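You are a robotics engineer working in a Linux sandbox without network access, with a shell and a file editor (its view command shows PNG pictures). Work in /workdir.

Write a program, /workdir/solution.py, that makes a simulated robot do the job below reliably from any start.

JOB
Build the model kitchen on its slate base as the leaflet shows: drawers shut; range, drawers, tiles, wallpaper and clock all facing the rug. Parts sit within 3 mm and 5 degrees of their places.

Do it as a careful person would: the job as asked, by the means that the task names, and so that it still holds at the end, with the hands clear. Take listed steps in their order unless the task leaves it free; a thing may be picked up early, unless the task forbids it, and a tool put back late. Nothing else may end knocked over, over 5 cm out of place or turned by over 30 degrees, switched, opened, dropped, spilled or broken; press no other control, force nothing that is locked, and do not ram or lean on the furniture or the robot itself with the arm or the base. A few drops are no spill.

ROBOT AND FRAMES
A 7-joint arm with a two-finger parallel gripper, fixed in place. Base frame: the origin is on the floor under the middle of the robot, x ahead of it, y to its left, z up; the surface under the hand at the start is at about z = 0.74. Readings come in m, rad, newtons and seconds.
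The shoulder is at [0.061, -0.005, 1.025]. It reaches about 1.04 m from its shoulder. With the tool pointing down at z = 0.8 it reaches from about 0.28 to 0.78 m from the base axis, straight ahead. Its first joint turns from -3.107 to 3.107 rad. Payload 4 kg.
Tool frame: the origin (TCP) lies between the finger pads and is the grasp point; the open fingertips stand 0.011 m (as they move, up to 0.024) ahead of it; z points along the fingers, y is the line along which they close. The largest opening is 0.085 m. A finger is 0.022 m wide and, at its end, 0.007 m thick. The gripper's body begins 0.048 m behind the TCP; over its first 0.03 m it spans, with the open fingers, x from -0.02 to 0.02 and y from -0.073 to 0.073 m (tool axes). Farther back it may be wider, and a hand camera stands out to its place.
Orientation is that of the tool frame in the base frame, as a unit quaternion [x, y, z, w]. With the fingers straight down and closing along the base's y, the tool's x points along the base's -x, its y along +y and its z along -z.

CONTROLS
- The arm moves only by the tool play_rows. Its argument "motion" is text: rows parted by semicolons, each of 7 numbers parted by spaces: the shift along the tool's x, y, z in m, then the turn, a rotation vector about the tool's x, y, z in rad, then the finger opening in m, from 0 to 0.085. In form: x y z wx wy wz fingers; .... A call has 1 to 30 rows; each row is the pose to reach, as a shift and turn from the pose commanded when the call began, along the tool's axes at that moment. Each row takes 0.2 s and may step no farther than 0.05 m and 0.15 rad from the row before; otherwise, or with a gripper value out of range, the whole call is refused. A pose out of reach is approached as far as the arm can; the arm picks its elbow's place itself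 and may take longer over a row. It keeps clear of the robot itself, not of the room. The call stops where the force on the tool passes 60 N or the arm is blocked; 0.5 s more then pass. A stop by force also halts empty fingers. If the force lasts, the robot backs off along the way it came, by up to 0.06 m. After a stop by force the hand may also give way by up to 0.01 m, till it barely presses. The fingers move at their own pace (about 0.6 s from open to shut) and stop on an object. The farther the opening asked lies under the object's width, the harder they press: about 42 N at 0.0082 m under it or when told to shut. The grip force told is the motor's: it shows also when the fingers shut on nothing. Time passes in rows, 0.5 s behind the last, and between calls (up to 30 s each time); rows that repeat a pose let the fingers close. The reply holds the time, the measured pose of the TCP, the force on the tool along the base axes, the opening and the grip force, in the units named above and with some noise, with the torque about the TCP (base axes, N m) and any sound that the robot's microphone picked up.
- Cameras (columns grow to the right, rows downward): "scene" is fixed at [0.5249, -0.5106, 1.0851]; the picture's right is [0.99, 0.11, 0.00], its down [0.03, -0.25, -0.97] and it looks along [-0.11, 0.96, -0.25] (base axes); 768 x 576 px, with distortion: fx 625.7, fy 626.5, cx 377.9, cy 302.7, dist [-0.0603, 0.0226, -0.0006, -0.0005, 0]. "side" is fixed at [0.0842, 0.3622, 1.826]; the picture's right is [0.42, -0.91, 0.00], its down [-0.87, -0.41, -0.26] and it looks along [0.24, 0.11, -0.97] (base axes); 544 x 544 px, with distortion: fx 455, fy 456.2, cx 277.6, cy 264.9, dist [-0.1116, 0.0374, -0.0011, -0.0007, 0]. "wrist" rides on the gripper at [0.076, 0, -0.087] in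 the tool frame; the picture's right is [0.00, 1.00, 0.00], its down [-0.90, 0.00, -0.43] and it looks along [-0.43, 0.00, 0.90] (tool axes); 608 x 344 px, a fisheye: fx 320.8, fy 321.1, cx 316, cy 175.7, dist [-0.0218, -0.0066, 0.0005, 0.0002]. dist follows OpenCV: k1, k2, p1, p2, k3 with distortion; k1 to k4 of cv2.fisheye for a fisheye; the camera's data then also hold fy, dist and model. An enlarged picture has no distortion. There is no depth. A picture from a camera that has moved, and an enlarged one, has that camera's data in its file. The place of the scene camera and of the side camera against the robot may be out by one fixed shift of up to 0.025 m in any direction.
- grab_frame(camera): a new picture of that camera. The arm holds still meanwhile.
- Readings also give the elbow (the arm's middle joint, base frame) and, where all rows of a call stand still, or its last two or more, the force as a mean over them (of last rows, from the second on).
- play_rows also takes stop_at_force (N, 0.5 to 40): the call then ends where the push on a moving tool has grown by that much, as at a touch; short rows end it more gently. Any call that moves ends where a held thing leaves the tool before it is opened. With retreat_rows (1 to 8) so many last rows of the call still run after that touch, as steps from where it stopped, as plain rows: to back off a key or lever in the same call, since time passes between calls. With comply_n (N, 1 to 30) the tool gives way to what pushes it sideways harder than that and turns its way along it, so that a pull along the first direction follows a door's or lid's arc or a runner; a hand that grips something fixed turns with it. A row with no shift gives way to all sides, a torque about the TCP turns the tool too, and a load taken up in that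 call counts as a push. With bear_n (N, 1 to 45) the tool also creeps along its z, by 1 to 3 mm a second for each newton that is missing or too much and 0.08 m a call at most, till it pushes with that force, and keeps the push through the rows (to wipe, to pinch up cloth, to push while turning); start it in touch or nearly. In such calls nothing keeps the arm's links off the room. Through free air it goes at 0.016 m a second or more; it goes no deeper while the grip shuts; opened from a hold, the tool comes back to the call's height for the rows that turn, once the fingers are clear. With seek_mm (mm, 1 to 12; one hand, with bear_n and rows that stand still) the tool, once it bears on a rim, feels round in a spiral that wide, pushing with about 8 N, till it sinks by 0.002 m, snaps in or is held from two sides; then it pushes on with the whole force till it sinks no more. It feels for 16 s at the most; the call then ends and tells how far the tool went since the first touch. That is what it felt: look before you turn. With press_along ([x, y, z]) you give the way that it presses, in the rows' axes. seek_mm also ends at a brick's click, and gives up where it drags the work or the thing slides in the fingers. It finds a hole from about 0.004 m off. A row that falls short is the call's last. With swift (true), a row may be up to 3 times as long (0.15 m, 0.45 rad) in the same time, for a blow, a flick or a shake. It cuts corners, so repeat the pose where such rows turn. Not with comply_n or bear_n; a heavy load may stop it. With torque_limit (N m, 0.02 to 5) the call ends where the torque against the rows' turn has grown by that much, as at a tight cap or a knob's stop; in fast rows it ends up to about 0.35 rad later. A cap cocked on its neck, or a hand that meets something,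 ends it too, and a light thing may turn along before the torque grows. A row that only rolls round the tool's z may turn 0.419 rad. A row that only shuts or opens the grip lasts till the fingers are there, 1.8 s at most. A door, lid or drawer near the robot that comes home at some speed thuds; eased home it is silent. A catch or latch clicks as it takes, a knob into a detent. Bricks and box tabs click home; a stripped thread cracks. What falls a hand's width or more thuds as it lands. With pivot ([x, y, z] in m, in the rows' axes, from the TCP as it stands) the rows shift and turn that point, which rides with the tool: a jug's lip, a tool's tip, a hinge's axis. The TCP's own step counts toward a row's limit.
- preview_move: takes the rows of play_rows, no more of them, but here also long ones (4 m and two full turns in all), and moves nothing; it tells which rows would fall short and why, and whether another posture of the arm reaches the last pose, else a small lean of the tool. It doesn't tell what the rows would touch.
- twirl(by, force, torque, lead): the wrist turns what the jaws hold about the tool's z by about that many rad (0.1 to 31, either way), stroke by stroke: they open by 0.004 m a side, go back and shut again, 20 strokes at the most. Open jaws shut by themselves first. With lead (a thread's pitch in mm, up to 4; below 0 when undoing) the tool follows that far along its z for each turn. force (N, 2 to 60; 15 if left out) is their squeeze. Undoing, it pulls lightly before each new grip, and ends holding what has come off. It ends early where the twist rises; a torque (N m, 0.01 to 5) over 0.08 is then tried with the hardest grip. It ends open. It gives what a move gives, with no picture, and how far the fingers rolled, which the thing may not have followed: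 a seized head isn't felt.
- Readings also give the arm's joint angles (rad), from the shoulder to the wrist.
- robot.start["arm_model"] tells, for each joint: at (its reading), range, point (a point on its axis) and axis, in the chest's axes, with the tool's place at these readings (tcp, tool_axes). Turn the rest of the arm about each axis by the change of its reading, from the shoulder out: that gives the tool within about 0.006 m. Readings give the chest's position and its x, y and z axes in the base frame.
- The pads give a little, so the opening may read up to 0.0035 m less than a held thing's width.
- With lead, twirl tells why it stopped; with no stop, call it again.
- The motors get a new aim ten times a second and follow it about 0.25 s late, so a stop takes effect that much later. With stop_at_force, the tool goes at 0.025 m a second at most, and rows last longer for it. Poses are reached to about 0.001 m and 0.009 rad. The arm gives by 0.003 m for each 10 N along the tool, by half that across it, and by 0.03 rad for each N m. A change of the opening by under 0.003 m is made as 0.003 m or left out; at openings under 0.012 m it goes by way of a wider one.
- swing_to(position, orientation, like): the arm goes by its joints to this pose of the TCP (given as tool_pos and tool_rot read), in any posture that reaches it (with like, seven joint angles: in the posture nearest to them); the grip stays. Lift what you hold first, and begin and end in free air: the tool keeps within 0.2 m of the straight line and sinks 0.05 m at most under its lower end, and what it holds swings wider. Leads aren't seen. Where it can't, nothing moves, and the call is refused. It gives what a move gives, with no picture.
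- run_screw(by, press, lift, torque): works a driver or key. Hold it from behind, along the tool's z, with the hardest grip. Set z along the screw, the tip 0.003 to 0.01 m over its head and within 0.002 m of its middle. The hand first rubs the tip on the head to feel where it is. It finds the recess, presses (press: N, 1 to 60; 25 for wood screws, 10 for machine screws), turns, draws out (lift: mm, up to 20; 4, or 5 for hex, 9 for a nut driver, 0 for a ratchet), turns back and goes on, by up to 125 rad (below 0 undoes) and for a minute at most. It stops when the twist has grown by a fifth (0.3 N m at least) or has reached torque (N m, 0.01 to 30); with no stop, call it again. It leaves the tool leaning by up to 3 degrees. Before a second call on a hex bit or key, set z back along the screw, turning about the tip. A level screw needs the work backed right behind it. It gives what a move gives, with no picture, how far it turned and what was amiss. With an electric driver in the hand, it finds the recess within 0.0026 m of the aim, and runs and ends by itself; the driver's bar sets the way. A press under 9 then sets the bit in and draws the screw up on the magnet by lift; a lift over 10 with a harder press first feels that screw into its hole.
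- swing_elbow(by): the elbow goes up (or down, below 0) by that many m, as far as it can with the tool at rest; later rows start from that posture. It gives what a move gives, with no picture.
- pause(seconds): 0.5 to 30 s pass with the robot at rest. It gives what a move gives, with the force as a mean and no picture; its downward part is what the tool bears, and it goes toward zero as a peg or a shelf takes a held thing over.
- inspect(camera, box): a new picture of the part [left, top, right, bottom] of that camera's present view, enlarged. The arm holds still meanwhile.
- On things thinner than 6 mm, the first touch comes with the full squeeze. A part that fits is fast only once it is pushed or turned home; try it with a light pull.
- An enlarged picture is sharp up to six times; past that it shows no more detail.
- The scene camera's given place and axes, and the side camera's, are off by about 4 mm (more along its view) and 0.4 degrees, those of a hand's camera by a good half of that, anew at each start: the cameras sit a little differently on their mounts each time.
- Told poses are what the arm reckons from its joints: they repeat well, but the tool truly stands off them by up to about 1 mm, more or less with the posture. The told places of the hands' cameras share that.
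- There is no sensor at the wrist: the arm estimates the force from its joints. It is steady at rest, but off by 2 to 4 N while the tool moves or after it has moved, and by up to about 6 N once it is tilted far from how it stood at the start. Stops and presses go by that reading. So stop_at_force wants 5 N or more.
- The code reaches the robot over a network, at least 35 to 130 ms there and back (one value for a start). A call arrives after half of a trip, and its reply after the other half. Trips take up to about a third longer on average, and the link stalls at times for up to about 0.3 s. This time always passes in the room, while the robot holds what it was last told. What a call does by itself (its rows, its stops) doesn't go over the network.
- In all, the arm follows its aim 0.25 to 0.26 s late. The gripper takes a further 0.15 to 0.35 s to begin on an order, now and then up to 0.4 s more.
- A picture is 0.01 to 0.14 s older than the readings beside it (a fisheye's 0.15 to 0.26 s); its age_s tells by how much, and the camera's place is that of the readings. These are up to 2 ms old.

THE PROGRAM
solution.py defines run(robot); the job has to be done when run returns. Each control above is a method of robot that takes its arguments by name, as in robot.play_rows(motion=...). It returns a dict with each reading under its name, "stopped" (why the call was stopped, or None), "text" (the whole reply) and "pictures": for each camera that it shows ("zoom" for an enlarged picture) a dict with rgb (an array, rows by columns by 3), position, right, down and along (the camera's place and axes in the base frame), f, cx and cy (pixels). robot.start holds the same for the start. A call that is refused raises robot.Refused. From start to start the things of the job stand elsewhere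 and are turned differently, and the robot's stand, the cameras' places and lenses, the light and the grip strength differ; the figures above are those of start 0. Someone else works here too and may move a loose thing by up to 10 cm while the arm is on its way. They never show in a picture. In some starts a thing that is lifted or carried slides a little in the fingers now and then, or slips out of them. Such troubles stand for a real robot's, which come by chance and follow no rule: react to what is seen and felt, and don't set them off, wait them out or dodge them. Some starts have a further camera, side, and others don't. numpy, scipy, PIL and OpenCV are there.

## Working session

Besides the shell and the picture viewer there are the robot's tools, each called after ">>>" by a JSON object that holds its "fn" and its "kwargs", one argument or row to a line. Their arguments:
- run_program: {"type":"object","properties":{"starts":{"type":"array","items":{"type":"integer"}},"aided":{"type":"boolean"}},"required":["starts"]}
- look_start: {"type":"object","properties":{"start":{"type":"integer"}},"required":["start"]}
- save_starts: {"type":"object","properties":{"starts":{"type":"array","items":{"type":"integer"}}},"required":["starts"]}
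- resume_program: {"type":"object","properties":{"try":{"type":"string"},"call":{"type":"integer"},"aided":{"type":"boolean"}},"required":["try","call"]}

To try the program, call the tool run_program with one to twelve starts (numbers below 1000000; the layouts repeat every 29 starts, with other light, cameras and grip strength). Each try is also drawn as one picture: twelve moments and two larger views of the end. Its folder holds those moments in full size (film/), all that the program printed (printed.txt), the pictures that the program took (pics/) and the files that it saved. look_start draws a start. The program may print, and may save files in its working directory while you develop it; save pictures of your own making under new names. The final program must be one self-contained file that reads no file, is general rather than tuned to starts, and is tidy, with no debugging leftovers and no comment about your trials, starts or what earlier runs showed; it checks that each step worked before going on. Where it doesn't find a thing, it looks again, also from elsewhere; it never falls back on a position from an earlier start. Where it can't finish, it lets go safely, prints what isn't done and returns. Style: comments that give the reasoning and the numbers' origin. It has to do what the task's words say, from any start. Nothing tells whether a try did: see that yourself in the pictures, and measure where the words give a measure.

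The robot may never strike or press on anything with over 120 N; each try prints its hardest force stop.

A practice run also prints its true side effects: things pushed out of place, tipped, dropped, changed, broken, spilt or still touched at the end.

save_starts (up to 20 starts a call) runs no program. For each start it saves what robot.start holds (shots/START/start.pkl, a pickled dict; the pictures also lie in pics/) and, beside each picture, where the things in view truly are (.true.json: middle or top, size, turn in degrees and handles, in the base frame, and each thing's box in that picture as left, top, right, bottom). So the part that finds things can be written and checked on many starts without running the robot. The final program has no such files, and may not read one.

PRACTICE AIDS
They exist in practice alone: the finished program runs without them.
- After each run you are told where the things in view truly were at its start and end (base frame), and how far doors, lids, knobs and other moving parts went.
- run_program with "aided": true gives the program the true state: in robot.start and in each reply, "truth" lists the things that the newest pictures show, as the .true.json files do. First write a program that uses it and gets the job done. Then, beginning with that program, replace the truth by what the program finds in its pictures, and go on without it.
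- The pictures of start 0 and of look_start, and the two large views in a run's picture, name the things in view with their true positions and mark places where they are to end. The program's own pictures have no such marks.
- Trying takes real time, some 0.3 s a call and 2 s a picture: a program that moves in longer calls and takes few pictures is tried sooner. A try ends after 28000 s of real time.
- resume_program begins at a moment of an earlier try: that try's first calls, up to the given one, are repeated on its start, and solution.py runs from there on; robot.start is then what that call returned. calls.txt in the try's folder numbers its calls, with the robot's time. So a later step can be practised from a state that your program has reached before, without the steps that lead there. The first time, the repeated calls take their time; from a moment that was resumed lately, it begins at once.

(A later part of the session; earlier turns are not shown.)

```bash
cd /workdir; cat src/c_view.py src/d_parts.py
```

```text
# ---------------------------------------------------------------- pictures and model fits

class View:
    """An enlarged (hence undistorted) picture of the wrist camera."""

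    def __init__(self, picture, mount, opening):
        self.told = pose(picture["position"], np.array([picture[k] for k in ("right", "down", "along")]).T)
        self.told[:3, :3] = turn(turn_of(self.told))
        self.mount, self.opening, self.tool = mount, opening, self.told @ inv(CAMERA)
        self.blockers = [(hand_shape(round(opening / MM))[1], self.tool)]
        self.f, self.centre = picture["f"], np.array([picture["cx"], picture["cy"]])
        self.rgb = picture["rgb"]
        self.picture = picture  # DEV
        self.size = np.array(self.rgb.shape[1::-1])
        # Logarithms make an edge's strength independent of the light; the two colour
        # differences count double as shadows hardly show in them.
        r, g, b = cv2.split(np.log(cv2.GaussianBlur(self.rgb.astype(np.float32), (0, 0), 0.7) + 12))
        self.tones = cv2.merge([(r + g + b) / 3, 1.5 * (r - g), 1.0 * (g - b)])
        self.fields = {}

    @property
    def camera(self):
        return self.told @ self.mount

    @property
    def eye(self):
        return self.camera[:3, 3]

    def project(self, X):
        Y = apply(inv(self.camera), X)
        return self.f * Y[..., :2] / np.maximum(Y[..., 2:], 1e-3) + self.centre

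    def rays(self, u):
        u = np.atleast_2d(u)
        return np.c_[(u - self.centre) / self.f, np.ones(len(u))] @ self.camera[:3, :3].T

    def sample(self, image, u):
        u = u.astype(np.float32).reshape(len(u), -1, 2)
        return cv2.remap(image, u, None, cv2.INTER_LINEAR, borderMode=cv2.BORDER_REPLICATE)

    def field(self, blur):
        """Edge directions of the picture, smoothed over about `blur` pixels."""
        blur = 2.0 ** np.clip(np.round(np.log2(blur)), 0, 3)
        if blur not in self.fields:
            self.fields[blur] = edge_field(self.tones, blur)
        return self.fields[blur]

    def uncovered(self, others=()):
        """A picture that is 1 wherever neither the hand nor one of the other things shows."""
        mask = np.zeros(self.size[::-1], np.float32)
        mask[3:-3, 3:-3] = 1
        for shape, T in (*self.blockers, *others):
            for solid in shape.solids:
                u = np.clip(self.project(apply(T, solid)), -1e5, 1e5).astype(np.int32)
                cv2.fillConvexPoly(mask, cv2.convexHull(u), 0)
        return cv2.erode(mask, np.ones((7, 7)))

    def shows(self, X, others=(), border=4):
        """Which points lie in the picture with none of the other things in front."""
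        u = self.project(X)
        ok = ((u > border) & (u < self.size - border)).all(1)
        for shape, T in self.before(X[ok], others) if ok.any() else ():
            back = inv(T)
            ok[ok] = ~shape.hides(apply(back, X[ok]), apply(back, self.eye), 0.3 * MM)
        return ok

    def before(self, X, others):
        """Those of the hand and the other things that come near the lines of sight to the points."""
        bodies, middle, eye = [*self.blockers, *others], X.mean(0), self.eye
        centres = np.array([apply(T, shape.middle) for shape, T in bodies]).reshape(-1, 3)
        s = np.clip((centres - eye) @ (middle - eye) / np.sum((middle - eye) ** 2), 0, 1)
        off = np.linalg.norm(eye + s[:, None] * (middle - eye) - centres, axis=1) - np.linalg.norm(X - middle, axis=1).max()
        return [body for body, d in zip(bodies, off) if d < body[0].radius]

    def outline(self, shape, T, others=()):
        """Indices of the shape's edge points that should show as edges."""
        eye = apply(inv(T), self.eye)
        sight = unit(eye - shape.p)
        a, b = np.sum(shape.n1 * sight, 1), np.sum(shape.n2 * sight, 1)
        i = np.flatnonzero(shape.sharp & (((a > 0) != (b > 0)) | (shape.crease & (a > 0.03) & (b > 0.03))))
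        i = i[self.shows(apply(T, shape.p[i]), others)]
        return i[~shape.hides(shape.p[i], eye)]

    def match(self, shape, T, reach, others=()):
        """Searches the picture within `reach` (m) across each model edge.

        Returns per edge point: its index, its place, the direction in which a shift of it shows,
        the offset (m) of the picture's edge along that, a weight, and its length in the picture (m).
        """
        i = self.outline(shape, T, others)
        if not len(i):
            return i, np.zeros((0, 3)), np.zeros((0, 3)), np.zeros(0), np.zeros(0), np.zeros(0)
        X, span = apply(T, shape.p[i]), shape.span[i] @ T[:3, :3].T
        normal = np.cross(span, unit(X - self.eye))
        length, normal = np.linalg.norm(normal, axis=1), unit(normal)
        u = self.project(X)
        along = self.project(X + span / 2) - self.project(X - span / 2)
        across = unit(along[:, ::-1] * [1, -1])
        scale = np.sum((self.project(X + MM * normal) - u) * across, 1) / MM
        across, scale = across * np.sign(scale)[:, None], np.maximum(np.abs(scale), 1)
        n = int(np.clip(reach * np.median(scale), 2, 60)) + 2
        steps = np.arange(-n - 0.5, n + 1)
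        line = u[:, None] + steps[:, None] * across[:, None]
        slope = np.diff(sum(self.sample(self.tones, line + s * along[:, None]) for s in (-0.4, -0.2, 0, 0.2, 0.4)) / 5, axis=1)
        strength = np.linalg.norm(slope, axis=2)
        side = np.sign(np.sum((shape.bright[i] @ T[:3, :3].T) * normal, 1))
        strength[side[:, None] * slope[..., 0] < 0] *= 0.1
        mid, offsets = strength[:, 1:-1], np.arange(-n + 1, n)
        peaks = (mid >= strength[:, :-2]) & (mid > strength[:, 2:])
        clarity = mid ** 2 / (mid ** 2 + EDGE_CONTRAST ** 2)
        k = np.argmax(peaks * clarity * mid ** 0.3 * np.exp(-(offsets / n) ** 2), 1)
        rows = np.arange(len(i))
        left, top, right = (strength[rows, k + d] for d in range(3))
        shift = offsets[k] + 0.5 * (left - right) / np.minimum(left - 2 * top + right, -1e-9)
        found = peaks[rows, k]
        return i, X, normal, np.where(found, shift, n) / scale, found * clarity[rows, k] ** 2, length


EDGE_CONTRAST = 0.015  # step in log tone per pixel at which an edge stands out from the grain
LAYER = 4 * MM  # between a chart's layers; half of it shifts an edge by 1 mm in a slanting view


def tukey(residual, limit):
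    return np.clip(1 - (residual / limit) ** 2, 0, 1) ** 2


def edge_field(tones, blur, floor=1.0):
    """Cosine and sine of twice the angle of the edge normal, fading to 0 where nothing stands out.

    Doubling the angle makes it the same for dark-on-light and light-on-dark.
    """
    smooth = cv2.GaussianBlur(tones, (0, 0), blur / 2)
    gx, gy = (cv2.Sobel(smooth, -1, *d, scale=1 / 8) for d in ((1, 0), (0, 1)))
    xx, yy, xy = (cv2.transform(v, np.ones((1, 3))) for v in (gx * gx, gy * gy, gx * gy))
    energy = xx + yy + (floor * EDGE_CONTRAST / np.sqrt(blur)) ** 2
    return cv2.GaussianBlur(cv2.merge([(xx - yy) / energy, 2 * xy / energy]), (0, 0), blur * 0.6)


def spaced(half, step):
    n = int(np.ceil(half / step))
    return np.linspace(-half, half, 2 * n + 1)


def search(shape, poses, shifts, views, step, others=()):
    """Score of every pose under every shift, by how well the model's edges lie on the pictures'."""
    scores = np.zeros((len(poses), len(shifts)))
    for k, T in enumerate(poses):
        total = 0
        for view in views:
            i = view.outline(shape, T, others)
            i = i[::1 + len(i) // 160]
            if len(i) < 3:
                continue
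            X, span = apply(T, shape.p[i]), shape.span[i] @ T[:3, :3].T
            along = view.project(X + span / 2) - view.project(X - span / 2)
            length, (dx, dy) = np.linalg.norm(along, axis=1), unit(along).T
            field = view.field(0.8 * step * view.f / np.linalg.norm(T[:3, 3] - view.eye))
            seen = view.sample(field, view.project(X[:, None] + shifts))
            scores[k] += (length * (dy * dy - dx * dx)) @ seen[..., 0] - (length * 2 * dx * dy) @ seen[..., 1]
            total += length.sum()
        scores[k] /= max(total, 1e-9)
    return scores


class Fit(NamedTuple):
    T: np.ndarray
    share: float  # of the model's edges that were found in the pictures
    length: float  # of the model's edges

    @property
    def evidence(self):
        """Edges found, less what chance would give; unlike the share it grows with the detail explained."""
        return self.length * (self.share - 0.4)


def refine(shape, T, views, reaches, slack, others=()):
    """Fits the pose to the pictures' edges, searching within each of `reaches` (mm) in turn.

    `slack` gives how far the pose may be expected to lie from T: three shifts and three turns in
    T's own axes, 0 for those that are known.
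    """
    start, slack = T, np.maximum(slack, 1e-7)
    for reach in np.multiply(reaches, MM):
        found = [view.match(shape, T, reach, others) for view in views]
        if sum(len(f[0]) for f in found) < 6:
            return Fit(T, 0.0, 0.0)
        X, normal, offset, weight, length = (np.concatenate([f[k] for f in found]) for k in range(1, 6))
        J = np.c_[normal @ T[:3, :3], np.cross(X - T[:3, 3], normal) @ T[:3, :3]]
        gone = np.r_[apply(inv(start), T[:3, 3]), turn_of(inv(start) @ T)]
        x = np.zeros(6)
        for limit in np.linspace(1.3, 0.6, 5) * reach:
            # Every 10 mm of edge counts as one measurement that is good to a quarter of the reach.
            w = weight * tukey(offset - J @ x, limit) * length / (10 * MM) / (reach / 4) ** 2
            x = np.linalg.solve(J.T @ (J * w[:, None]) + np.diag(slack ** -2), J.T @ (w * offset) - gone / slack ** 2)
        T = T @ pose(x[:3], turn(x[3:]))
        share = np.sum(length * np.sqrt(weight) * tukey(offset - J @ x, reach)) / length.sum()
    return Fit(T, share, length.sum())


class Chart:
    """A stretch of a level surface as the views show it, laid out in square cells like a map.

    An edge is sharp only in the layer at its own height; in the others the views disagree on it.
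    """

    def __init__(self, views, corner, size, others=(), cell=1.5 * MM):
        self.views, self.corner, self.cell, self.layers = views, corner, cell, {}
        self.size = np.array(size)
        j, i = np.meshgrid(*(np.arange(fft.next_fast_len(int(s / cell))) for s in size))
        self.X = apply(corner, np.stack([j, i, 0 * i], -1) * cell)
        self.masks = [view.uncovered(others) for view in views]
        self.tones, count = np.zeros(self.X.shape, np.float32), np.zeros((*i.shape, 1))
        for tones, mask in self.flattened(2 * LAYER):
            self.tones += tones * mask[..., None]
            count += mask[..., None]
        self.tones /= np.maximum(count, 1)
        self.seen = count[..., 0] > 0

    def flattened(self, height):
        """Each view's tones in the plane at that height over the surface, and where it sees that plane."""
        corners = self.X[(0, 0, 1), (0, 1, 0)] + EZ * height
        for view, uncovered in zip(self.views, self.masks):
            origin, along, across = apply(inv(view.camera), corners)
            K = np.array([[view.f, 0, view.centre[0]], [0, view.f, view.centre[1]], [0, 0, 1]])
            H = K @ np.c_[along - origin, across - origin, origin]
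            shrink = np.clip(self.cell * view.f / abs(view.eye[2] - corners[0, 2]), 1, 8)
            tones, mask = (cv2.warpPerspective(image, H, self.X.shape[1::-1], flags=cv2.INTER_LINEAR | cv2.WARP_INVERSE_MAP)
                           for image in (cv2.GaussianBlur(view.tones, (0, 0), 0.3 * shrink), uncovered))
            yield tones, (mask > 0.99) & ((self.X + EZ * height - view.eye) @ view.camera[:3, 2] > 0)

    def layer(self, height):
        """The spectrum of the edge directions at that height."""
        if height not in self.layers:
            edges, count = np.zeros((*self.X.shape[:2], 2), np.float32), np.zeros(self.X.shape[:2])
            for tones, mask in self.flattened(height):
                x, y, w, h = cv2.boundingRect(mask.astype(np.uint8))
                if w * h:
                    part = slice(y, y + h), slice(x, x + w)
                    edges[part] += edge_field(tones[part], 1.0, 1.6) * mask[part][..., None]
                    count += mask
            self.layers[height] = fft.fft2(((edges @ [1, 1j]) / np.maximum(count, 1)).astype(np.complex64))
        return self.layers[height]

    def covers(self, X, beyond=0.0):
        Y = apply(inv(self.corner), X)[..., :2]
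        return ((Y > -beyond) & (Y < self.size + beyond)).all()

    def candidates(self, shape, rest, sweep, handicap):
        """Scores and places of a shape that rests like that, turned by up to `sweep`; the best first."""
        p, span, up = apply(rest, shape.p), shape.span @ rest[:3, :3].T, rest[2, :3]
        i = ((shape.n1 @ up > 0.01) != (shape.n2 @ up > 0.01)) | (shape.bright.any(1) & (shape.n1 @ up > 0.3))
        i &= shape.sharp & ~shape.hides(shape.p, 10 * up) & (np.hypot(span[:, 0], span[:, 1]) > 0.1 * MM)
        p, span, level = p[i, :2] @ [1, 1j] / self.cell, span[i, :2] @ [1, 1j], np.round(p[i, 2] / LAYER)
        levels = [k for k in np.unique(level) if np.abs(span[level == k]).sum() > 0.12 * np.abs(span).sum()] or [np.median(level)]
        weights = -span ** 2 / np.abs(span) / np.abs(span[np.isin(level, levels)]).sum()  # the normal's angle, doubled
        best, best_yaw = np.full(self.X.shape[:2], -1.0), np.zeros(self.X.shape[:2])
        for yaw in np.arange(0, sweep + 1e-9, np.clip(1.4 / np.abs(p).max(), 1.5 * DEG, 10 * DEG)):
            spun, spectrum = np.exp(1j * (yaw - yaw_of(self.corner))), 0
            for k in levels:
                template, at = np.zeros(best.shape, np.complex64), np.round(p[level == k] * spun)
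                np.add.at(template, (at.imag.astype(int) % len(best), at.real.astype(int) % best.shape[1]), weights[level == k] * spun ** 2)
                spectrum = spectrum + self.layer(k * LAYER) * fft.fft2(template).conj()
            score = fft.ifft2(spectrum).real
            best_yaw[score > best] = yaw
            best = np.maximum(best, score)
        apart_cells = 2 * int(15 * MM / self.cell) + 1
        rank = best - handicap
        i, j = np.nonzero((rank == cv2.dilate(rank, np.ones((apart_cells, apart_cells)))) & (best > 0.25))
        order = np.argsort(-rank[i, j])[:200]
        return [(best[k], flat(*self.X[k], best_yaw[k])) for k in zip(i[order], j[order])]


def calibrate(shape, T, views):
    """Finds how the wrist camera truly sits on its mount, from views of a thing of known height.

    Each view is fitted on its own first, since the mount can be off by 6 mm. Returns the mount,
    the thing's pose and how many views agreed.
    """
    seen = []
    for view in views:
        if len(view.outline(shape, T)) < 0.3 * len(shape.p):
            continue
        shifts = np.array([(x, y, 0) for x in spaced(0.016, 0.002) for y in spaced(0.016, 0.002)])
        poses = [moved(T, EZ * z) for z in (-0.007, 0, 0.007)]
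        scores = search(shape, poses, shifts, [view], 0.002)
        k, j = np.unravel_index(scores.argmax(), scores.shape)
        fit, share, _ = refine(shape, moved(poses[k], shifts[j]), [view], (5, 4, 3, 2, 1.5, 1, 1), (0.01,) * 3 + (0.02,) * 3)
        points = shape.p[view.outline(shape, fit)]
        if share > 0.45 and len(points) > 100:
            points = points[::len(points) // 20]
            seen.append((view.told, points, unit(apply(inv(view.camera) @ fit, points))))

    def misses(x):
        out = []
        for told, points, sight in seen:
            Y = apply(inv(told @ pose(x[:3], turn(x[3:6]))) @ flat(*x[6:8], T[2, 3], x[8]), points)
            out.append(np.cross(Y, sight) / MM)
        return out

    def residuals(x):
        # The mount is good to a few mm and tenths of a degree.
        return np.concatenate([m.ravel() for m in misses(x)] + [x[:3] / 0.01, x[3:6] / 0.01])

    x = least_squares(residuals, [0, 0, 0, 0, 0, 0, *T[:2, 3], yaw_of(T)], loss="soft_l1", f_scale=0.3, x_scale=MM).x
    return pose(x[:3], turn(x[3:6])), flat(*x[6:8], T[2, 3], x[8]), sum(np.abs(m).mean() < 0.4 for m in misses(x))


# ---------------------------------------------------------------- the kit, as measured in pictures
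# Each part has its origin under its middle, x along its width and its front towards -y.

def band(x0, x1, y0, y1, bright=True):
    """The long edges of a stripe painted on the plane z = 0."""
    corners = [(x0, y0, 0), (x1, y0, 0), (x1, y1, 0), (x0, y1, 0)][::1 if bright else -1]
    return [(a, b, EZ) for a, b in zip(corners, corners[1:] + corners[:1]) if np.abs(np.subtract(a, b)).max() > 3]


def ring(x, y, r, bright):
    a = np.linspace(0, 2 * np.pi, 33)[::1 if bright else -1]
    corners = np.c_[x + r * np.cos(a), y + r * np.sin(a), 0 * a]
    return [(p, q, EZ) for p, q in zip(corners, corners[1:])]


def hole(x, r):
    """The dark mouth of a hole in the underside."""
    return [(p, q, -EZ) for p, q, _ in ring(x, 0, r, True)]


def peg(x, y, z, height, radius):
    return lathe([(radius, z), (radius, z + height - 2.5), (0.72 * radius, z + height)], x, y, 12)


BASE_HEIGHT = 22 * MM
PEG_ROW, TILE_SLOT, WALL_SLOT = 13.2, 43.55, 63.5


def base_shape():
    """The base, with its origin on top: two slots, the joints of the slates and the rug's rings."""
    paint = band(-125.6, 125.6, WALL_SLOT - 3.8, WALL_SLOT + 3.8, False) + band(-95.7, 95.7, TILE_SLOT - 3.25, TILE_SLOT + 3.25, False)
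    for y, x0, x1 in ((24.6, -130, 130), (-8.4, -130, 130), (-41.4, -130, -15), (-41.4, 48, 130)):
        paint += band(x0, x1, y - 0.74, y + 0.74)
    for first, y0, y1 in ((-83.2, 27, 34), (-110, -6, 22), (-83.2, -39, -10), (-110, -72, -44)):
        for x in np.arange(first, 130, 50.93):
            if y0 > -10 or not -15 < x < 48:
                paint += band(x - 0.74, x + 0.74, y0, y1)
    for k in range(7):
        paint += ring(16, -44.7, 26.5 - 3 * k, k % 2 == 0)
    pegs = [peg(s * x, PEG_ROW, 0, 7, r) for x, r in ((40.4, 4.2), (81, 3.2), (113, 3.2)) for s in (1, -1)]
    return Shape([box(-134.8, 134.8, -74.4, 74.4, -BASE_HEIGHT / MM, 0)] + pegs, paint, 4)


def carcass_shape():
    sides = [box(-29, -25.5, -23.5, 23.5, 0, 68.6), box(25.5, 29, -23.5, 23.5, 0, 68.6), box(-25.5, 25.5, 20.5, 23.5, 0, 68.6)]
    boards = [box(-25.5, 25.5, -23.5, 20.5, *z) for z in ((0, 9.1), (26.1, 28.6), (45.6, 48.1), (65.1, 68.6))]
    return Shape(sides + boards + [peg(x, -2.3, 68.6, 4.4, 3) for x in (-16, 16)])


def drawer_shape():
    return Shape([box(-27.3, 27.3, -23.5, -19.5, 0, 17.2), box(-24.6, -21.6, -19.5, 23.5, 0, 15.7), box(21.6, 24.6, -19.5, 23.5, 0, 15.7),
                  box(-21.6, 21.6, 20.5, 23.5, 0, 15.7), box(-21.6, 21.6, -19.5, 20.5, 0, 2)])


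def range_shape():
    return Shape([box(-66.2, 66.2, -23.8, 25.5, 0, 71.3)] + [peg(x, 0.2, 71.3, 5.5, 3) for x in (-42, 6.2, 45.2)], step=3)


def mantel_shape():
    return Shape([box(-101, 101, -9.9, 9.9, 14, 17.3), box(-99, 99, -7.5, 7.5, 0, 14), box(55.2, 65.2, -2.3, 2.3, 17.3, 22.2),
                  peg(-64.9, 0, 17.3, 5.4, 2.7), peg(-19.7, 0, 17.3, 5.4, 2.7)], step=3)


def clock_shape():
    """A drum on a foot; only the front has the dark dial."""
    a = np.arange(25) * np.pi / 12
    dial = np.c_[12 * np.cos(a), np.full(25, -6), 20.9 - 12 * np.sin(a)]
    drum = lathe([(14.1, -5.9), (14.1, 5.9)])[:, [0, 2, 1]] + [0, 0, 20.9]
    return Shape([drum, box(-10.9, 10.9, -6.85, 6.85, 0, 8.2)], [(p, q, -EY) for p, q in zip(dial, dial[1:])])


def leaflet_shape():
    """An A3 sheet with a printed frame, leaning back over its foot plate; the origin is under its lower edge."""
    sheet = pose((0, 0, 5), turn(EX * 60 * DEG))
    frame = band(-201.5, -200.5, 7, 250, False) + band(200.5, 201.5, 7, 250, False) + band(-201, 201, 6.8, 7.8, False)
    return Shape([apply(sheet, box(-210, 210, 0, 300, -3, 0)), box(-203, 203, 10, 192, 0, 4)],
                 [(*apply(sheet, (a, b)), sheet[:3, 2]) for a, b, _ in frame], 8)


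class Kind:
    """A sort of thing: its shape, its tones against the table's, and how often it looks the same in a turn."""

    def __init__(self, name, shape, colours=(0, 0, 0), turns=1):
        self.name, self.shape, self.colours, self.turns = name, shape, np.atleast_2d(colours), turns
        self.upright = flat(0, 0, -shape.lo[2])

    def rests(self):
        """The ways in which it can lie on a level surface, from upright to upside down."""
        faces, middle, poses = ConvexHull(self.shape.corners).equations, self.shape.middle, [self.upright]
        for down in {ROUND: (EY,), 2: (EY, EX), 1: (EY, -EY, EX, -EX)}[self.turns] + (EZ,):
            # It lies on the face of its hull that is under its middle.
            *normal, offset = min(faces[faces[:, :3] @ down > 0.1], key=lambda f: -(f[:3] @ middle + f[3]) / (f[:3] @ down))
            R = Rotation.align_vectors([-EZ, np.cross(down, EZ) + EX * down[2]], [normal, np.cross(down, EZ) + EX * down[2]], [1e3, 1])[0].as_matrix()
            poses.append(pose(-(R @ middle) * [1, 1, 0] - EZ * offset, R))
        return poses


ROUND = 0
BASE = Kind("base", base_shape(), (-0.3, 0, -0.05))
CARCASS = Kind("carcass", carcass_shape(), (-0.14, 0.28, 0.31))
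DRAWER = Kind("drawer", drawer_shape(), (-0.22, 0.15, 0.11))
WORKTOP = Kind("worktop", Shape([box(-28.9, 28.9, -25.4, 25.4, 0, 7.6)], hole(-16, 3.5) + hole(16, 3.5)), (-0.67, -0.03, -0.09), 2)
RANGE = Kind("range", range_shape(), [(-0.66, -0.08, -0.1), (-0.9, -0.6, -0.15)])
SCONES = Kind("scone board", Shape([lathe([(17, 0), (17, 9.5)])], hole(0, 3.7), vague=[lathe([(13.5, 9.5), (12.5, 18)], sides=12)]), (-0.3, 0.29, 0.26), ROUND)
LID = Kind("hotplate lid", Shape([lathe([(15, 0), (15, 4)]), lathe([(15.5, 4), (15.5, 9.1), (12, 10), (7, 10.7), (1, 11)])], hole(0, 3.7)),
           (0, 0.02, 0.04), ROUND)
TILES = Kind("tile panel", Shape([box(-95, 95, -3, 3, 0, 130)], step=4))
MANTEL = Kind("mantel", mantel_shape(), (-0.12, 0.22, 0.3))
PLANT = Kind("plant", Shape([lathe([(7.9, 0), (9.5, 15.8)])], hole(0, 3.3), vague=[lathe([(5, 15.8), (9, 26), (4, 35)], sides=12)]),
             [(-0.7, -0.1, 0.06), (-0.4, 0.65, 0.13), (-0.8, -0.45, 0.16)], ROUND)
VASE = Kind("vase", Shape([lathe([(6.9, 0), (9.4, 5), (9.1, 12.3), (3.55, 18.3)]), lathe([(3.55, 18.3), (3.55, 21)])], hole(0, 3.3)),
            (-0.35, -0.6, -0.23), ROUND)
CLOCK = Kind("clock", clock_shape(), (-0.14, 0.23, 0.38))
WALL = Kind("wallpaper wall", Shape([box(-124.5, 124.5, -3.5, 3.5, 0, 196)], step=4))
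RACK = Kind("rack", Shape([box(-90, 90, *y, 0, 23.5) for y in ((-19, -4), (4, 38), (46, 61))], step=4))
# The two panels stand in the rack's slots, whose floors are 5 mm up; the wall leans back a little.
IN_RACK = {TILES: flat(0, 0, 5 * MM), WALL: pose((0, 42 * MM, 5 * MM), turn(EX * -1.5 * DEG))}
FULL_RACK = Kind("full rack", Shape([solid / MM for solid in RACK.shape.solids]
                                    + [apply(T, kind.shape.corners) / MM for kind, T in IN_RACK.items()], step=6), (-0.2, 0, 0))
LEAFLET = Kind("leaflet", leaflet_shape(), (0.1, -0.02, -0.05))
# The spares of another job lie beside the kit; the nuts look much like the lids.
NUT = Kind("nut", Shape([lathe([(12.4, 0), (12.4, 8), (10.7, 14), (6.2, 18.5), (1, 20)])]), (0.05, 0.02, 0.03), ROUND)
HINGE = Kind("hinge", Shape([box(-12, 12, -62, 62, 0, 10), box(-17, 17, 56, 80, 0, 30)], step=4), (-0.65, -0.29, -0.08))

# Large things first: what is found is ruled out as a place for the smaller ones.
STOCK = {RANGE: 1, CARCASS: 2, MANTEL: 1, DRAWER: 6, WORKTOP: 2, HINGE: 2, SCONES: 1, VASE: 1, PLANT: 1, CLOCK: 1, LID: 2, NUT: 4}

# Where the pads may pinch: the closing axis and the block between them (mm). The first is the best.
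PINCHES = {
    CARCASS: [(EX, box(-29, 29, -8, 8, 46, 66)), (EY, box(-8, 8, -23.5, 23.5, 45, 68))],
    DRAWER: [(EX, box(-27.3, 27.3, -23.5, -19.5, 2, 16)), (EY, box(-8, 8, -23.5, 23.5, 2, 15)), (EX, box(-24.6, 24.6, -4, 12, 2, 15))],
    WORKTOP: [(EX, box(-28.9, 28.9, -8, 8, 2, 7.6)), (EY, box(-8, 8, -25.4, 25.4, 2, 7.6))],
    RANGE: [(EY, box(x - 8, x + 8, -25.2, 25.5, 48, 70)) for x in (0, -35, 35)],
    SCONES: [(EX, box(-17, 17, -3, 3, 2, 9.5))],
    LID: [(EX, box(-15.5, 15.5, -3, 3, 3, 9))],
    MANTEL: [(EY, box(x - 8, x + 8, -9.9, 9.9, 5, 17.3)) for x in (0, -40, 40, -80, 80)],
    PLANT: [(EX, box(-9.5, 9.5, -3, 3, 10, 15.8))],  # a cone creeps up the pads, so it starts near their tips
    VASE: [(EX, box(-9.4, 9.4, -3, 3, 4, 12))],
    CLOCK: [(EY, box(-8, 8, -6.85, 6.85, 2, 8.2)), (EX, box(-14.1, 14.1, -5, 5, 17, 25))],
}
```

```bash
cd /workdir; cat src/e_world.py src/f_find.py
```

```text
# ---------------------------------------------------------------- what stands where, and ways through it

class Trouble(Exception):
    """A step did not go as planned."""


class Thing:
    def __init__(self, kind, T):
        self.kind, self.shape, self.T = kind, kind.shape, T
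        self.place = None  # its number in PLACES once it is built in

    @property
    def centre(self):
        return apply(self.T, self.shape.middle)

    @property
    def body(self):
        return self.shape, self.T


SIGHT = CAMERA[:3, :3] @ unit(np.array([0, -0.16, 1]))  # the middle of what the fingers leave free
GAZES = np.array([(0, 0, 0, side, -lean, roll) for lean in np.arange(-0.45, 1.1, 0.1) for side in np.arange(-3, 4) * 0.2
                  for roll in np.arange(-6, 7) * 0.47])
GAZE_AXES = np.array([from_polar(gaze)[:3, :3] for gaze in GAZES])
CRUISE_MARGIN, LOW_MARGIN = 12 * MM, 8 * MM
SWEEP = np.array([0.5, 1, 1, 0.2, 0.2, 0.13])  # how far a unit of each polar number moves the hand's corners


def lowest(bodies):
    return min(apply(T, shape.corners)[:, 2].min() for shape, T in bodies)


def unwound(T):
    """Polar numbers whose roll counts on as the wrist's last joint does."""
    c, q = polar(T), joints(T)
    return c if q is None else np.r_[c[:5], q[6] + wrap(c[5] - q[6])]


class World:
    def __init__(self):
        self.things = []
        self.fences = {}  # planes (inward normal, a point) beyond which the room is unknown
        self.table = None  # lines (outward normal, offset) within which there is table for sure
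        self.random = np.random.default_rng(0)

    def add(self, kind, T):
        self.things.append(Thing(kind, T))
        return self.things[-1]

    def all(self, kind):
        return [thing for thing in self.things if thing.kind is kind]

    def bodies(self, *but):
        return [thing.body for thing in self.things if thing not in but]

    def clearance(self, bodies, limit, but=()):
        """The least gap between these bodies and the other things, or `limit` if all are wider."""
        others = self.bodies(*but)
        centres = np.array([apply(T, shape.middle) for shape, T in others]).reshape(-1, 3)
        radii = np.array([shape.radius for shape, _ in others])
        for shape, T in bodies:
            corners = apply(T, shape.corners)
            limit = min(limit, *(((corners - point) @ normal).min() for normal, point in self.fences.values()), np.inf)
            away = np.linalg.norm(centres - centres.clip(corners.min(0), corners.max(0)), axis=1) - radii
            for k in np.flatnonzero(away < max(limit, 0)):
                limit = gap(shape, T, *others[k], limit)
        return limit

    def route(self, start, goal, load, floor, but=()):
        """Legs of tool poses that take the load (shapes with their poses in the tool frame) to the goal.

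        Legs are straight in polar numbers, so they curve round the robot. Trees of legs grow from
        both ends, first upwards, until a free leg joins them.
        """
        def at(T):
            return [(shape, T @ G) for shape, G in load]

        ends = np.array([unwound(start), unwound(goal)])
        tight = np.array([self.clearance(at(T), CRUISE_MARGIN, but) for T in (start, goal)]) - MM
        low = np.array([lowest(at(T)) for T in (start, goal)]) - 2 * MM

        def leg(a, b):
            count = int(np.linalg.norm((b - a) * SWEEP) / 0.012) + 1
            return a + (b - a) * (np.arange(1, count + 1) / count)[:, None]

        def free(a, b):
            for c in self.random.permutation(leg(a, b)):
                # Where an end is tight or low, the way may be so too, but only close to that end.
                T, gone = from_polar(c), np.linalg.norm((c - ends) * SWEEP, axis=1)
                margin = min(CRUISE_MARGIN, *(tight + 0.1 * gone))
                if joints(T) is None and gone[0] > 0.03 or lowest(at(T)) < min(floor, *(low + 0.3 * gone)):
                    return False
                if self.clearance(at(T), margin, but) < margin:
                    return False
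            return True

        trees = [[ends[0]]], [[ends[1]]]
        way = list(ends) if free(*ends) else None
        for k in range(600 * (way is None)):
            mine, theirs = trees[k % 2], trees[1 - k % 2]
            path = mine[0] if k < 12 else mine[self.random.integers(len(mine))]
            step = np.array([0, 0, 0.04 * (1 + k // 2), 0, 0, 0])
            if k >= 12:
                easy = np.r_[path[-1][0], 0.5, 1.05, 0, 0, path[-1][5]]
                step = self.random.random(6) * (easy - path[-1]) + self.random.normal(0, 0.08 * self.random.random(), 6) / SWEEP
            path = path + [path[-1] + step]
            if free(*path[-2:]):
                mine.append(path)
                near = sorted(theirs, key=lambda other: np.linalg.norm((other[-1] - path[-1]) * SWEEP))[:6]
                other = next((other for other in near if free(path[-1], other[-1])), None)
                if other is not None:
                    way = (path + other[::-1])[::1 - 2 * (k % 2)]
                    break
        if way is None:
            raise Trouble("no free way")
        legs = []
        while len(way) > 1:
            k = next(k for k in range(len(way) - 1, 0, -1) if k == 1 or free(way[0], way[k]))
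            legs.append([from_polar(c) for c in leg(way[0], way[k])[::-2][::-1]])
            way = way[k:]
        return legs

    def inland(self, X):
        """How far the points are from where the table may end."""
        return -(X[..., :2] @ self.table[:, :2].T + self.table[:, 2]).max(-1)

    def harm(self, X, radius):
        """A measure of the harm done if a thing of that radius falls at these points: on other things, or off the table."""
        harm = 1 + 30 * np.clip(1 - (self.inland(X) - radius) / 0.08, 0, 2) ** 2
        for shape, T in self.bodies():
            corners = apply(T, shape.corners)
            sides = ConvexHull(corners[:, :2]).equations
            away = (X[..., :2] @ sides[:, :2].T + sides[:, 2]).max(-1) - radius
            height = min(corners[:, 2].max() - TABLE, 0.15)
            harm += (3 + 60 * height) * np.clip(1 - away / (0.01 + 0.4 * height), 0, 1)
        return harm

    def low_route(self, start, goal, load, floor, wanted):
        """Tool poses that keep the last shape of the load low, and over bare table where that can be done.

        Many ways round two corners are graded from above; the best is then raised wherever it is not free.
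        """
        def at(T):
            return [(shape, T @ G) for shape, G in load]

        shape, hold = load[-1]
        a, b = (apply(T @ hold, shape.middle) for T in (start, goal))
        ends, (first, last) = np.array([unwound(start), unwound(goal)]), np.linspace(a, b, 4)[1:3]
        bends = self.random.normal(size=(400, 2, 3)) * [1, 1, 0] * np.linspace(0, 0.12, 400)[:, None, None] + [first, last]
        corners = np.concatenate([np.tile(a, (400, 1, 1)), bends, np.tile(b, (400, 1, 1))], 1)
        lengths = np.linalg.norm(np.diff(corners[..., :2], axis=1), axis=2) + 1e-6
        harm = self.harm(np.linspace(corners[:, :-1], corners[:, 1:], 15), min(shape.radius, 0.04)).mean(0)
        tight = np.array([self.clearance(at(T), wanted) for T in (start, goal)]) - MM
        yaw = np.sum((ends[1] - ends[0])[[0, 5]])
        for k, level in itertools.product(np.argsort(np.sum(harm * lengths, 1))[:12], (True, False)):
            gone = np.r_[0, np.cumsum(lengths[k])]
            shares = np.linspace(0, 1, int(np.hypot(gone[-1], np.linalg.norm((ends[1] - ends[0])[3:] * SWEEP[3:])) / 0.012) + 3)
            way = []
            for s in shares:
                X = np.array([np.interp(s * gone[-1], gone, corners[k, :, j]) for j in range(3)])
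                # Turning about the upright keeps the load level; where the arm cannot do that, its own lean counts.
                T = spin(EZ * s * yaw) @ between(start, spin(EZ * -yaw) @ goal, s) if level else from_polar(ends[0] + s * (ends[1] - ends[0]))
                T = moved(T, X - apply(T @ hold, shape.middle))
                T = moved(T, EZ * (floor - lowest(at(T))))
                margin = min(wanted, *(tight + 0.1 * gone[-1] * np.array([s, 1 - s])))
                while T[2, 3] < 1.3 and self.clearance(at(T), margin) < margin:
                    T = moved(T, EZ * 5 * MM)
                way.append(T)
            # Each step is made at the height of its higher end, and rising begins ahead of time.
            z = np.array([T[2, 3] for T in way])
            z[[0, -1]] = start[2, 3], goal[2, 3]
            z = (z - 0.025 * np.maximum(np.abs(np.subtract.outer(*[np.arange(len(z))] * 2)) - 1, 0)).max(1)
            way = [moved(T, EZ * (height - T[2, 3])) for T, height in zip(way, z)]
            if all(joints(T) is not None for T in way[1:]):
                return way + [goal]
        return None

    def viewpoint(self, points, far, towards, start, floor, but=()):
        """A free tool pose that shows the points from about `far` away, in about the direction `towards`."""
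        X = points.mean(0)
        axes = turn(EZ * polar(pose(X))[0]) @ GAZE_AXES
        cost = np.arccos(np.clip(axes @ SIGHT @ -unit(towards), -1, 1))
        cost += 0.08 * np.abs(GAZES[:, 5] - polar(start)[5]) + 0.15 * np.hypot(GAZES[:, 3], GAZES[:, 4])
        stretches = 1.12 ** np.arange(8)
        cost = cost[:, None] + np.log(stretches)
        best, least = None, np.inf
        for k, j in zip(*np.unravel_index(np.argsort(cost, axis=None), cost.shape)):
            if cost[k, j] > min(least, 2.5):
                break
            eye = X - axes[k] @ SIGHT * far * stretches[j]
            T = pose(eye - axes[k] @ CAMERA[:3, 3], axes[k])
            bodies = [(hand(WIDE_OPEN), T)]
            if T[2, 3] < floor or joints(T) is None or lowest(bodies) < floor:
                continue
            if self.clearance(bodies, 2 * CRUISE_MARGIN) > 1.5 * CRUISE_MARGIN:
                hidden = np.zeros(len(points), bool)
                for shape, U in self.bodies(*but):
                    hidden |= shape.hides(apply(inv(U), points), apply(inv(U), eye))
                if cost[k, j] + 2 * hidden.mean() < least:
                    best, least = T, cost[k, j] + 2 * hidden.mean()
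        if best is None:
            raise Trouble("no place to look from")
        return best


# ---------------------------------------------------------------- telling things in pictures

def best_views(shape, T, views, others, count):
    X = apply(T, shape.p[::1 + len(shape.p) // 40])
    worth = np.array([view.shows(X, others).mean() ** 2 * view.f / np.linalg.norm(view.eye - X.mean(0)) for view in views])
    return [views[k] for k in np.argsort(-worth)[:count] if worth[k] > 0.1 * worth.max()]


def level_slack(T, shift, yaw):
    """Slack (see refine) of a thing that stays on a level surface, on whichever side it rests."""
    up = np.abs(T[2, :3])
    return np.r_[shift * np.sqrt(np.maximum(1 - up ** 2, 0)), yaw * up]


def footprint(X):
    return cv2.convexHull((X[:, :2] / MM).astype(np.float32))


def misplaced(shape, T, others, leeway=0.0):
    """Whether it would hang in the air, or run into another thing by more than that share of its outline."""
    corners = apply(T, shape.corners)
    outline, bottom = footprint(corners), corners[:, 2].min()
    carried = on_table = bottom < TABLE + 0.012
    for other, U in others:
        theirs = apply(U, other.corners)
        low = theirs[theirs[:, 2] < bottom + 0.04]
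        area = cv2.intersectConvexConvex(outline, footprint(low))[0] if len(low) else 0
        rise = theirs[:, 2].max() - bottom  # pegs stand up to 7 mm out of a top
        if area > 60 + leeway * cv2.contourArea(outline) and (on_table or rise > 8 * MM):
            return True
        carried |= area > 0 and abs(rise) < 8 * MM
    return not carried


def off_hue(kind, tones, table_tones):
    """How far tones are from the nearest of this kind's hues, which count from the table's. Full sun washes hues out."""
    seen, glare, offs = (tones - table_tones)[..., 1:], np.clip((tones[..., 0] - 4.9) / 0.4, 0, 1), []
    for hue in kind.colours[:, 1:]:
        depth = np.clip(seen @ hue / (hue @ hue + 1e-6), 0.75 - 0.55 * glare, 1.3)
        offs.append(np.linalg.norm(seen - depth[..., None] * hue, axis=-1))
    return np.maximum(np.min(offs, 0) - 0.07 - 0.1 * glare, 0)


def off_colour(kind, T, views, table_tones, others):
    """How much the colour within the outline speaks against this kind; brightness counts against the table round it."""
    shape, random, offs = kind.shape, np.random.default_rng(0), []
    inside = apply(T, shape.middle + 0.75 * np.sqrt(random.random((60, 1))) * (random.choice(shape.p, 60) - shape.middle))
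    outside = lathe([(shape.radius + 0.012, TABLE)], *apply(T, shape.middle)[:2])
    for view in views:
        spots = inside[view.shows(inside, others)], outside[view.shows(outside, [*others, (shape, T)])]
        if len(spots[0]):
            tones, table = (view.sample(view.tones, view.project(X))[:, 0] if len(X) else table_tones[None] for X in spots)
            darker = np.abs(np.median(tones[:, 0]) - np.median(table[:, 0]) - kind.colours[:, 0]).min()
            offs.append(0.6 * np.median(off_hue(kind, tones, table_tones)) + 0.08 * np.clip(darker - 0.35, 0, 1))
    return np.median(offs) if offs else 0.1


def sightings(kind, chart, table_tones, others, count, rest=None, facing=None):
    """Likely poses of that kind of thing on the chart, each with a grade from 0 to about 0.9."""
    shape, leeway, rest = kind.shape, 0.0 if rest is None else 0.4, kind.upright if rest is None else rest
    spins = kind.turns != ROUND or abs(rest[2, 2]) < 0.9
    width, depth, _ = np.ptp(apply(rest, shape.corners), axis=0)
    # From above a thing is easily taken the wrong way round, a nearly square one also sideways.
    ways = np.arange(0, 2 * np.pi, np.pi / 2 if abs(width - depth) < 0.15 * width else np.pi) if spins and kind.turns != 2 else [0]
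    blur = min(width, depth, 0.04) / 4 / chart.cell
    handicap = 0.6 * off_hue(kind, cv2.GaussianBlur(np.where(chart.seen[..., None], chart.tones, table_tones), (0, 0), blur), table_tones)
    found = []
    for score, place in chart.candidates(shape, rest, 2 * np.pi / max(kind.turns, 1) * spins, handicap):
        poses = [place @ spin(EZ * way) @ rest for way in ways]
        poses = [T for T in poses if chart.covers(apply(T, shape.corners), 0.03) and not misplaced(shape, T, others, leeway)]
        poses = [T for T in poses if facing is None or unit(facing - T[:3, 3]) @ T[:3, 1] < -0.2]
        views = best_views(shape, poses[0], chart.views, others, 3 if shape.radius < 0.1 else 6) if poses else []
        if not views:
            continue
        if shape.radius > 0.15:  # its long edges say little about where it stands along them
            shifts = [np.outer(spaced(0.09, 0.003), T[:3, 0]) for T in poses]
            poses = [moved(T, s[search(shape, [T], s, views, 0.003, others).argmax()]) for T, s in zip(poses, shifts)]
        T, share, _ = max((refine(shape, T, views, (4, 3, 2, 1.5, 1.2), level_slack(T, 5 * MM, 0.15 * spins), others) for T in poses),
                          key=lambda fit: fit.evidence)
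        found.append(((score + share) / 2 - off_colour(kind, T, views, table_tones, others), T))
        if len(found) == count:
            break
    return sorted(found, key=lambda sighting: -sighting[0])


def attitudes(kind, seeds):
    """Poses round these ones, tilted in steps of 6 mm at the rim, and for a small thing all its other attitudes too."""
    shape, X = kind.shape, apply(seeds[0], kind.shape.middle)
    steps = np.arange(-3, 4) * min(6 * MM / shape.radius, 10 * DEG)
    poses = [about(apply(T, shape.middle), seeds[0][:3, :3] @ w) @ T for T in seeds for w in across(seeds[0], steps)]
    if shape.radius < 0.06:
        z = np.linspace(-0.99, 0.99, 80)
        ups = np.c_[np.sqrt(1 - z * z)[:, None] * np.c_[np.cos(2.4 * np.arange(80)), np.sin(2.4 * np.arange(80))], z]  # a golden spiral
        if kind.turns == ROUND:
            ups = [turn(EX * a * DEG) @ EZ for a in range(5, 180, 10)]
        tilts = [turn(unit(np.cross(up, EZ)) * np.arccos(up[2])) for up in ups]
        poses += [pose(X, turn(EZ * yaw * DEG) @ R) @ pose(-shape.middle) for R in tilts for yaw in range(0, 360, 15)]
    return poses


def across(T, steps):
    """A grid of turns about the two of a pose's axes that are nearest to level."""
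    a, b = np.eye(3)[np.argsort(np.abs(T[2, :3]))[:2]]
    return [s * a + t * b for s in steps for t in steps]


def lies(shape, T, others):
    """Whether it touches the table or another thing there, and runs into neither."""
    nearest = min(apply(T, shape.corners)[:, 2].min() - TABLE, *(gap(shape, T, *body, 4 * MM) for body in others))
    return -2.5 * MM < nearest < 3 * MM


def settle(kind, seeds, views, table_tones, others):
    """The grade and the pose of a thing that lies somewhere near the seeds: any way up, or leaning on something."""
    shape, poses = kind.shape, attitudes(kind, seeds)
    step = max(0.1 * min(shape.radius, 0.04), 2.5 * MM)
    shifts = np.array(list(itertools.product(*[np.arange(-2, 3) * step] * 2, np.arange(-2, 4) * step)))
    scores = search(shape, poses, shifts, views, step)
    starts = [moved(poses[k], shifts[scores[k].argmax()]) for k in np.argsort(-scores.max(1))[:30]]
    fits = [refine(shape, T, views, (4, 3, 2, 1.2, 0.8, 0.6), (4 * MM,) * 3 + (0.15, 0.15, 0.15 * (kind.turns != ROUND)), others) for T in seeds + starts]
    fits = [fit for fit in fits if lies(shape, fit.T, others)]
    graded = [(fit.evidence - fit.length * off, fit.share - off, fit.T) for fit in fits for off in [off_colour(kind, fit.T, views, table_tones, others)]]
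    _, grade, T = max(graded, key=lambda entry: entry[0], default=(0, 0, seeds[0]))
    return grade, levelled(kind, T)


def levelled(kind, T):
    """The pose without what is mere noise in its tilt; a round thing is spun so that its x is level."""
    middle = apply(T, kind.shape.middle)
    if kind.turns == ROUND and abs(T[2, 2]) < 0.999:
        T = T @ spin(EZ * np.arctan2(T[2, 0], -T[2, 1]))
    up = T[:3, :3] @ max((rest[2, :3] for rest in kind.rests), key=lambda up: up @ T[2, :3])
    if up[2] > np.cos(1.2 * MM / min(kind.shape.radius, 0.04)):
        T = about(middle, unit(np.cross(up, EZ)) * np.arccos(min(up[2], 1))) @ T
        height = apply(T, kind.shape.corners)[:, 2].min() - TABLE
        T = moved(T, EZ * sum(level - height for level in (0, BASE_HEIGHT) if abs(level - height) < 2.5 * MM))
    return T
```

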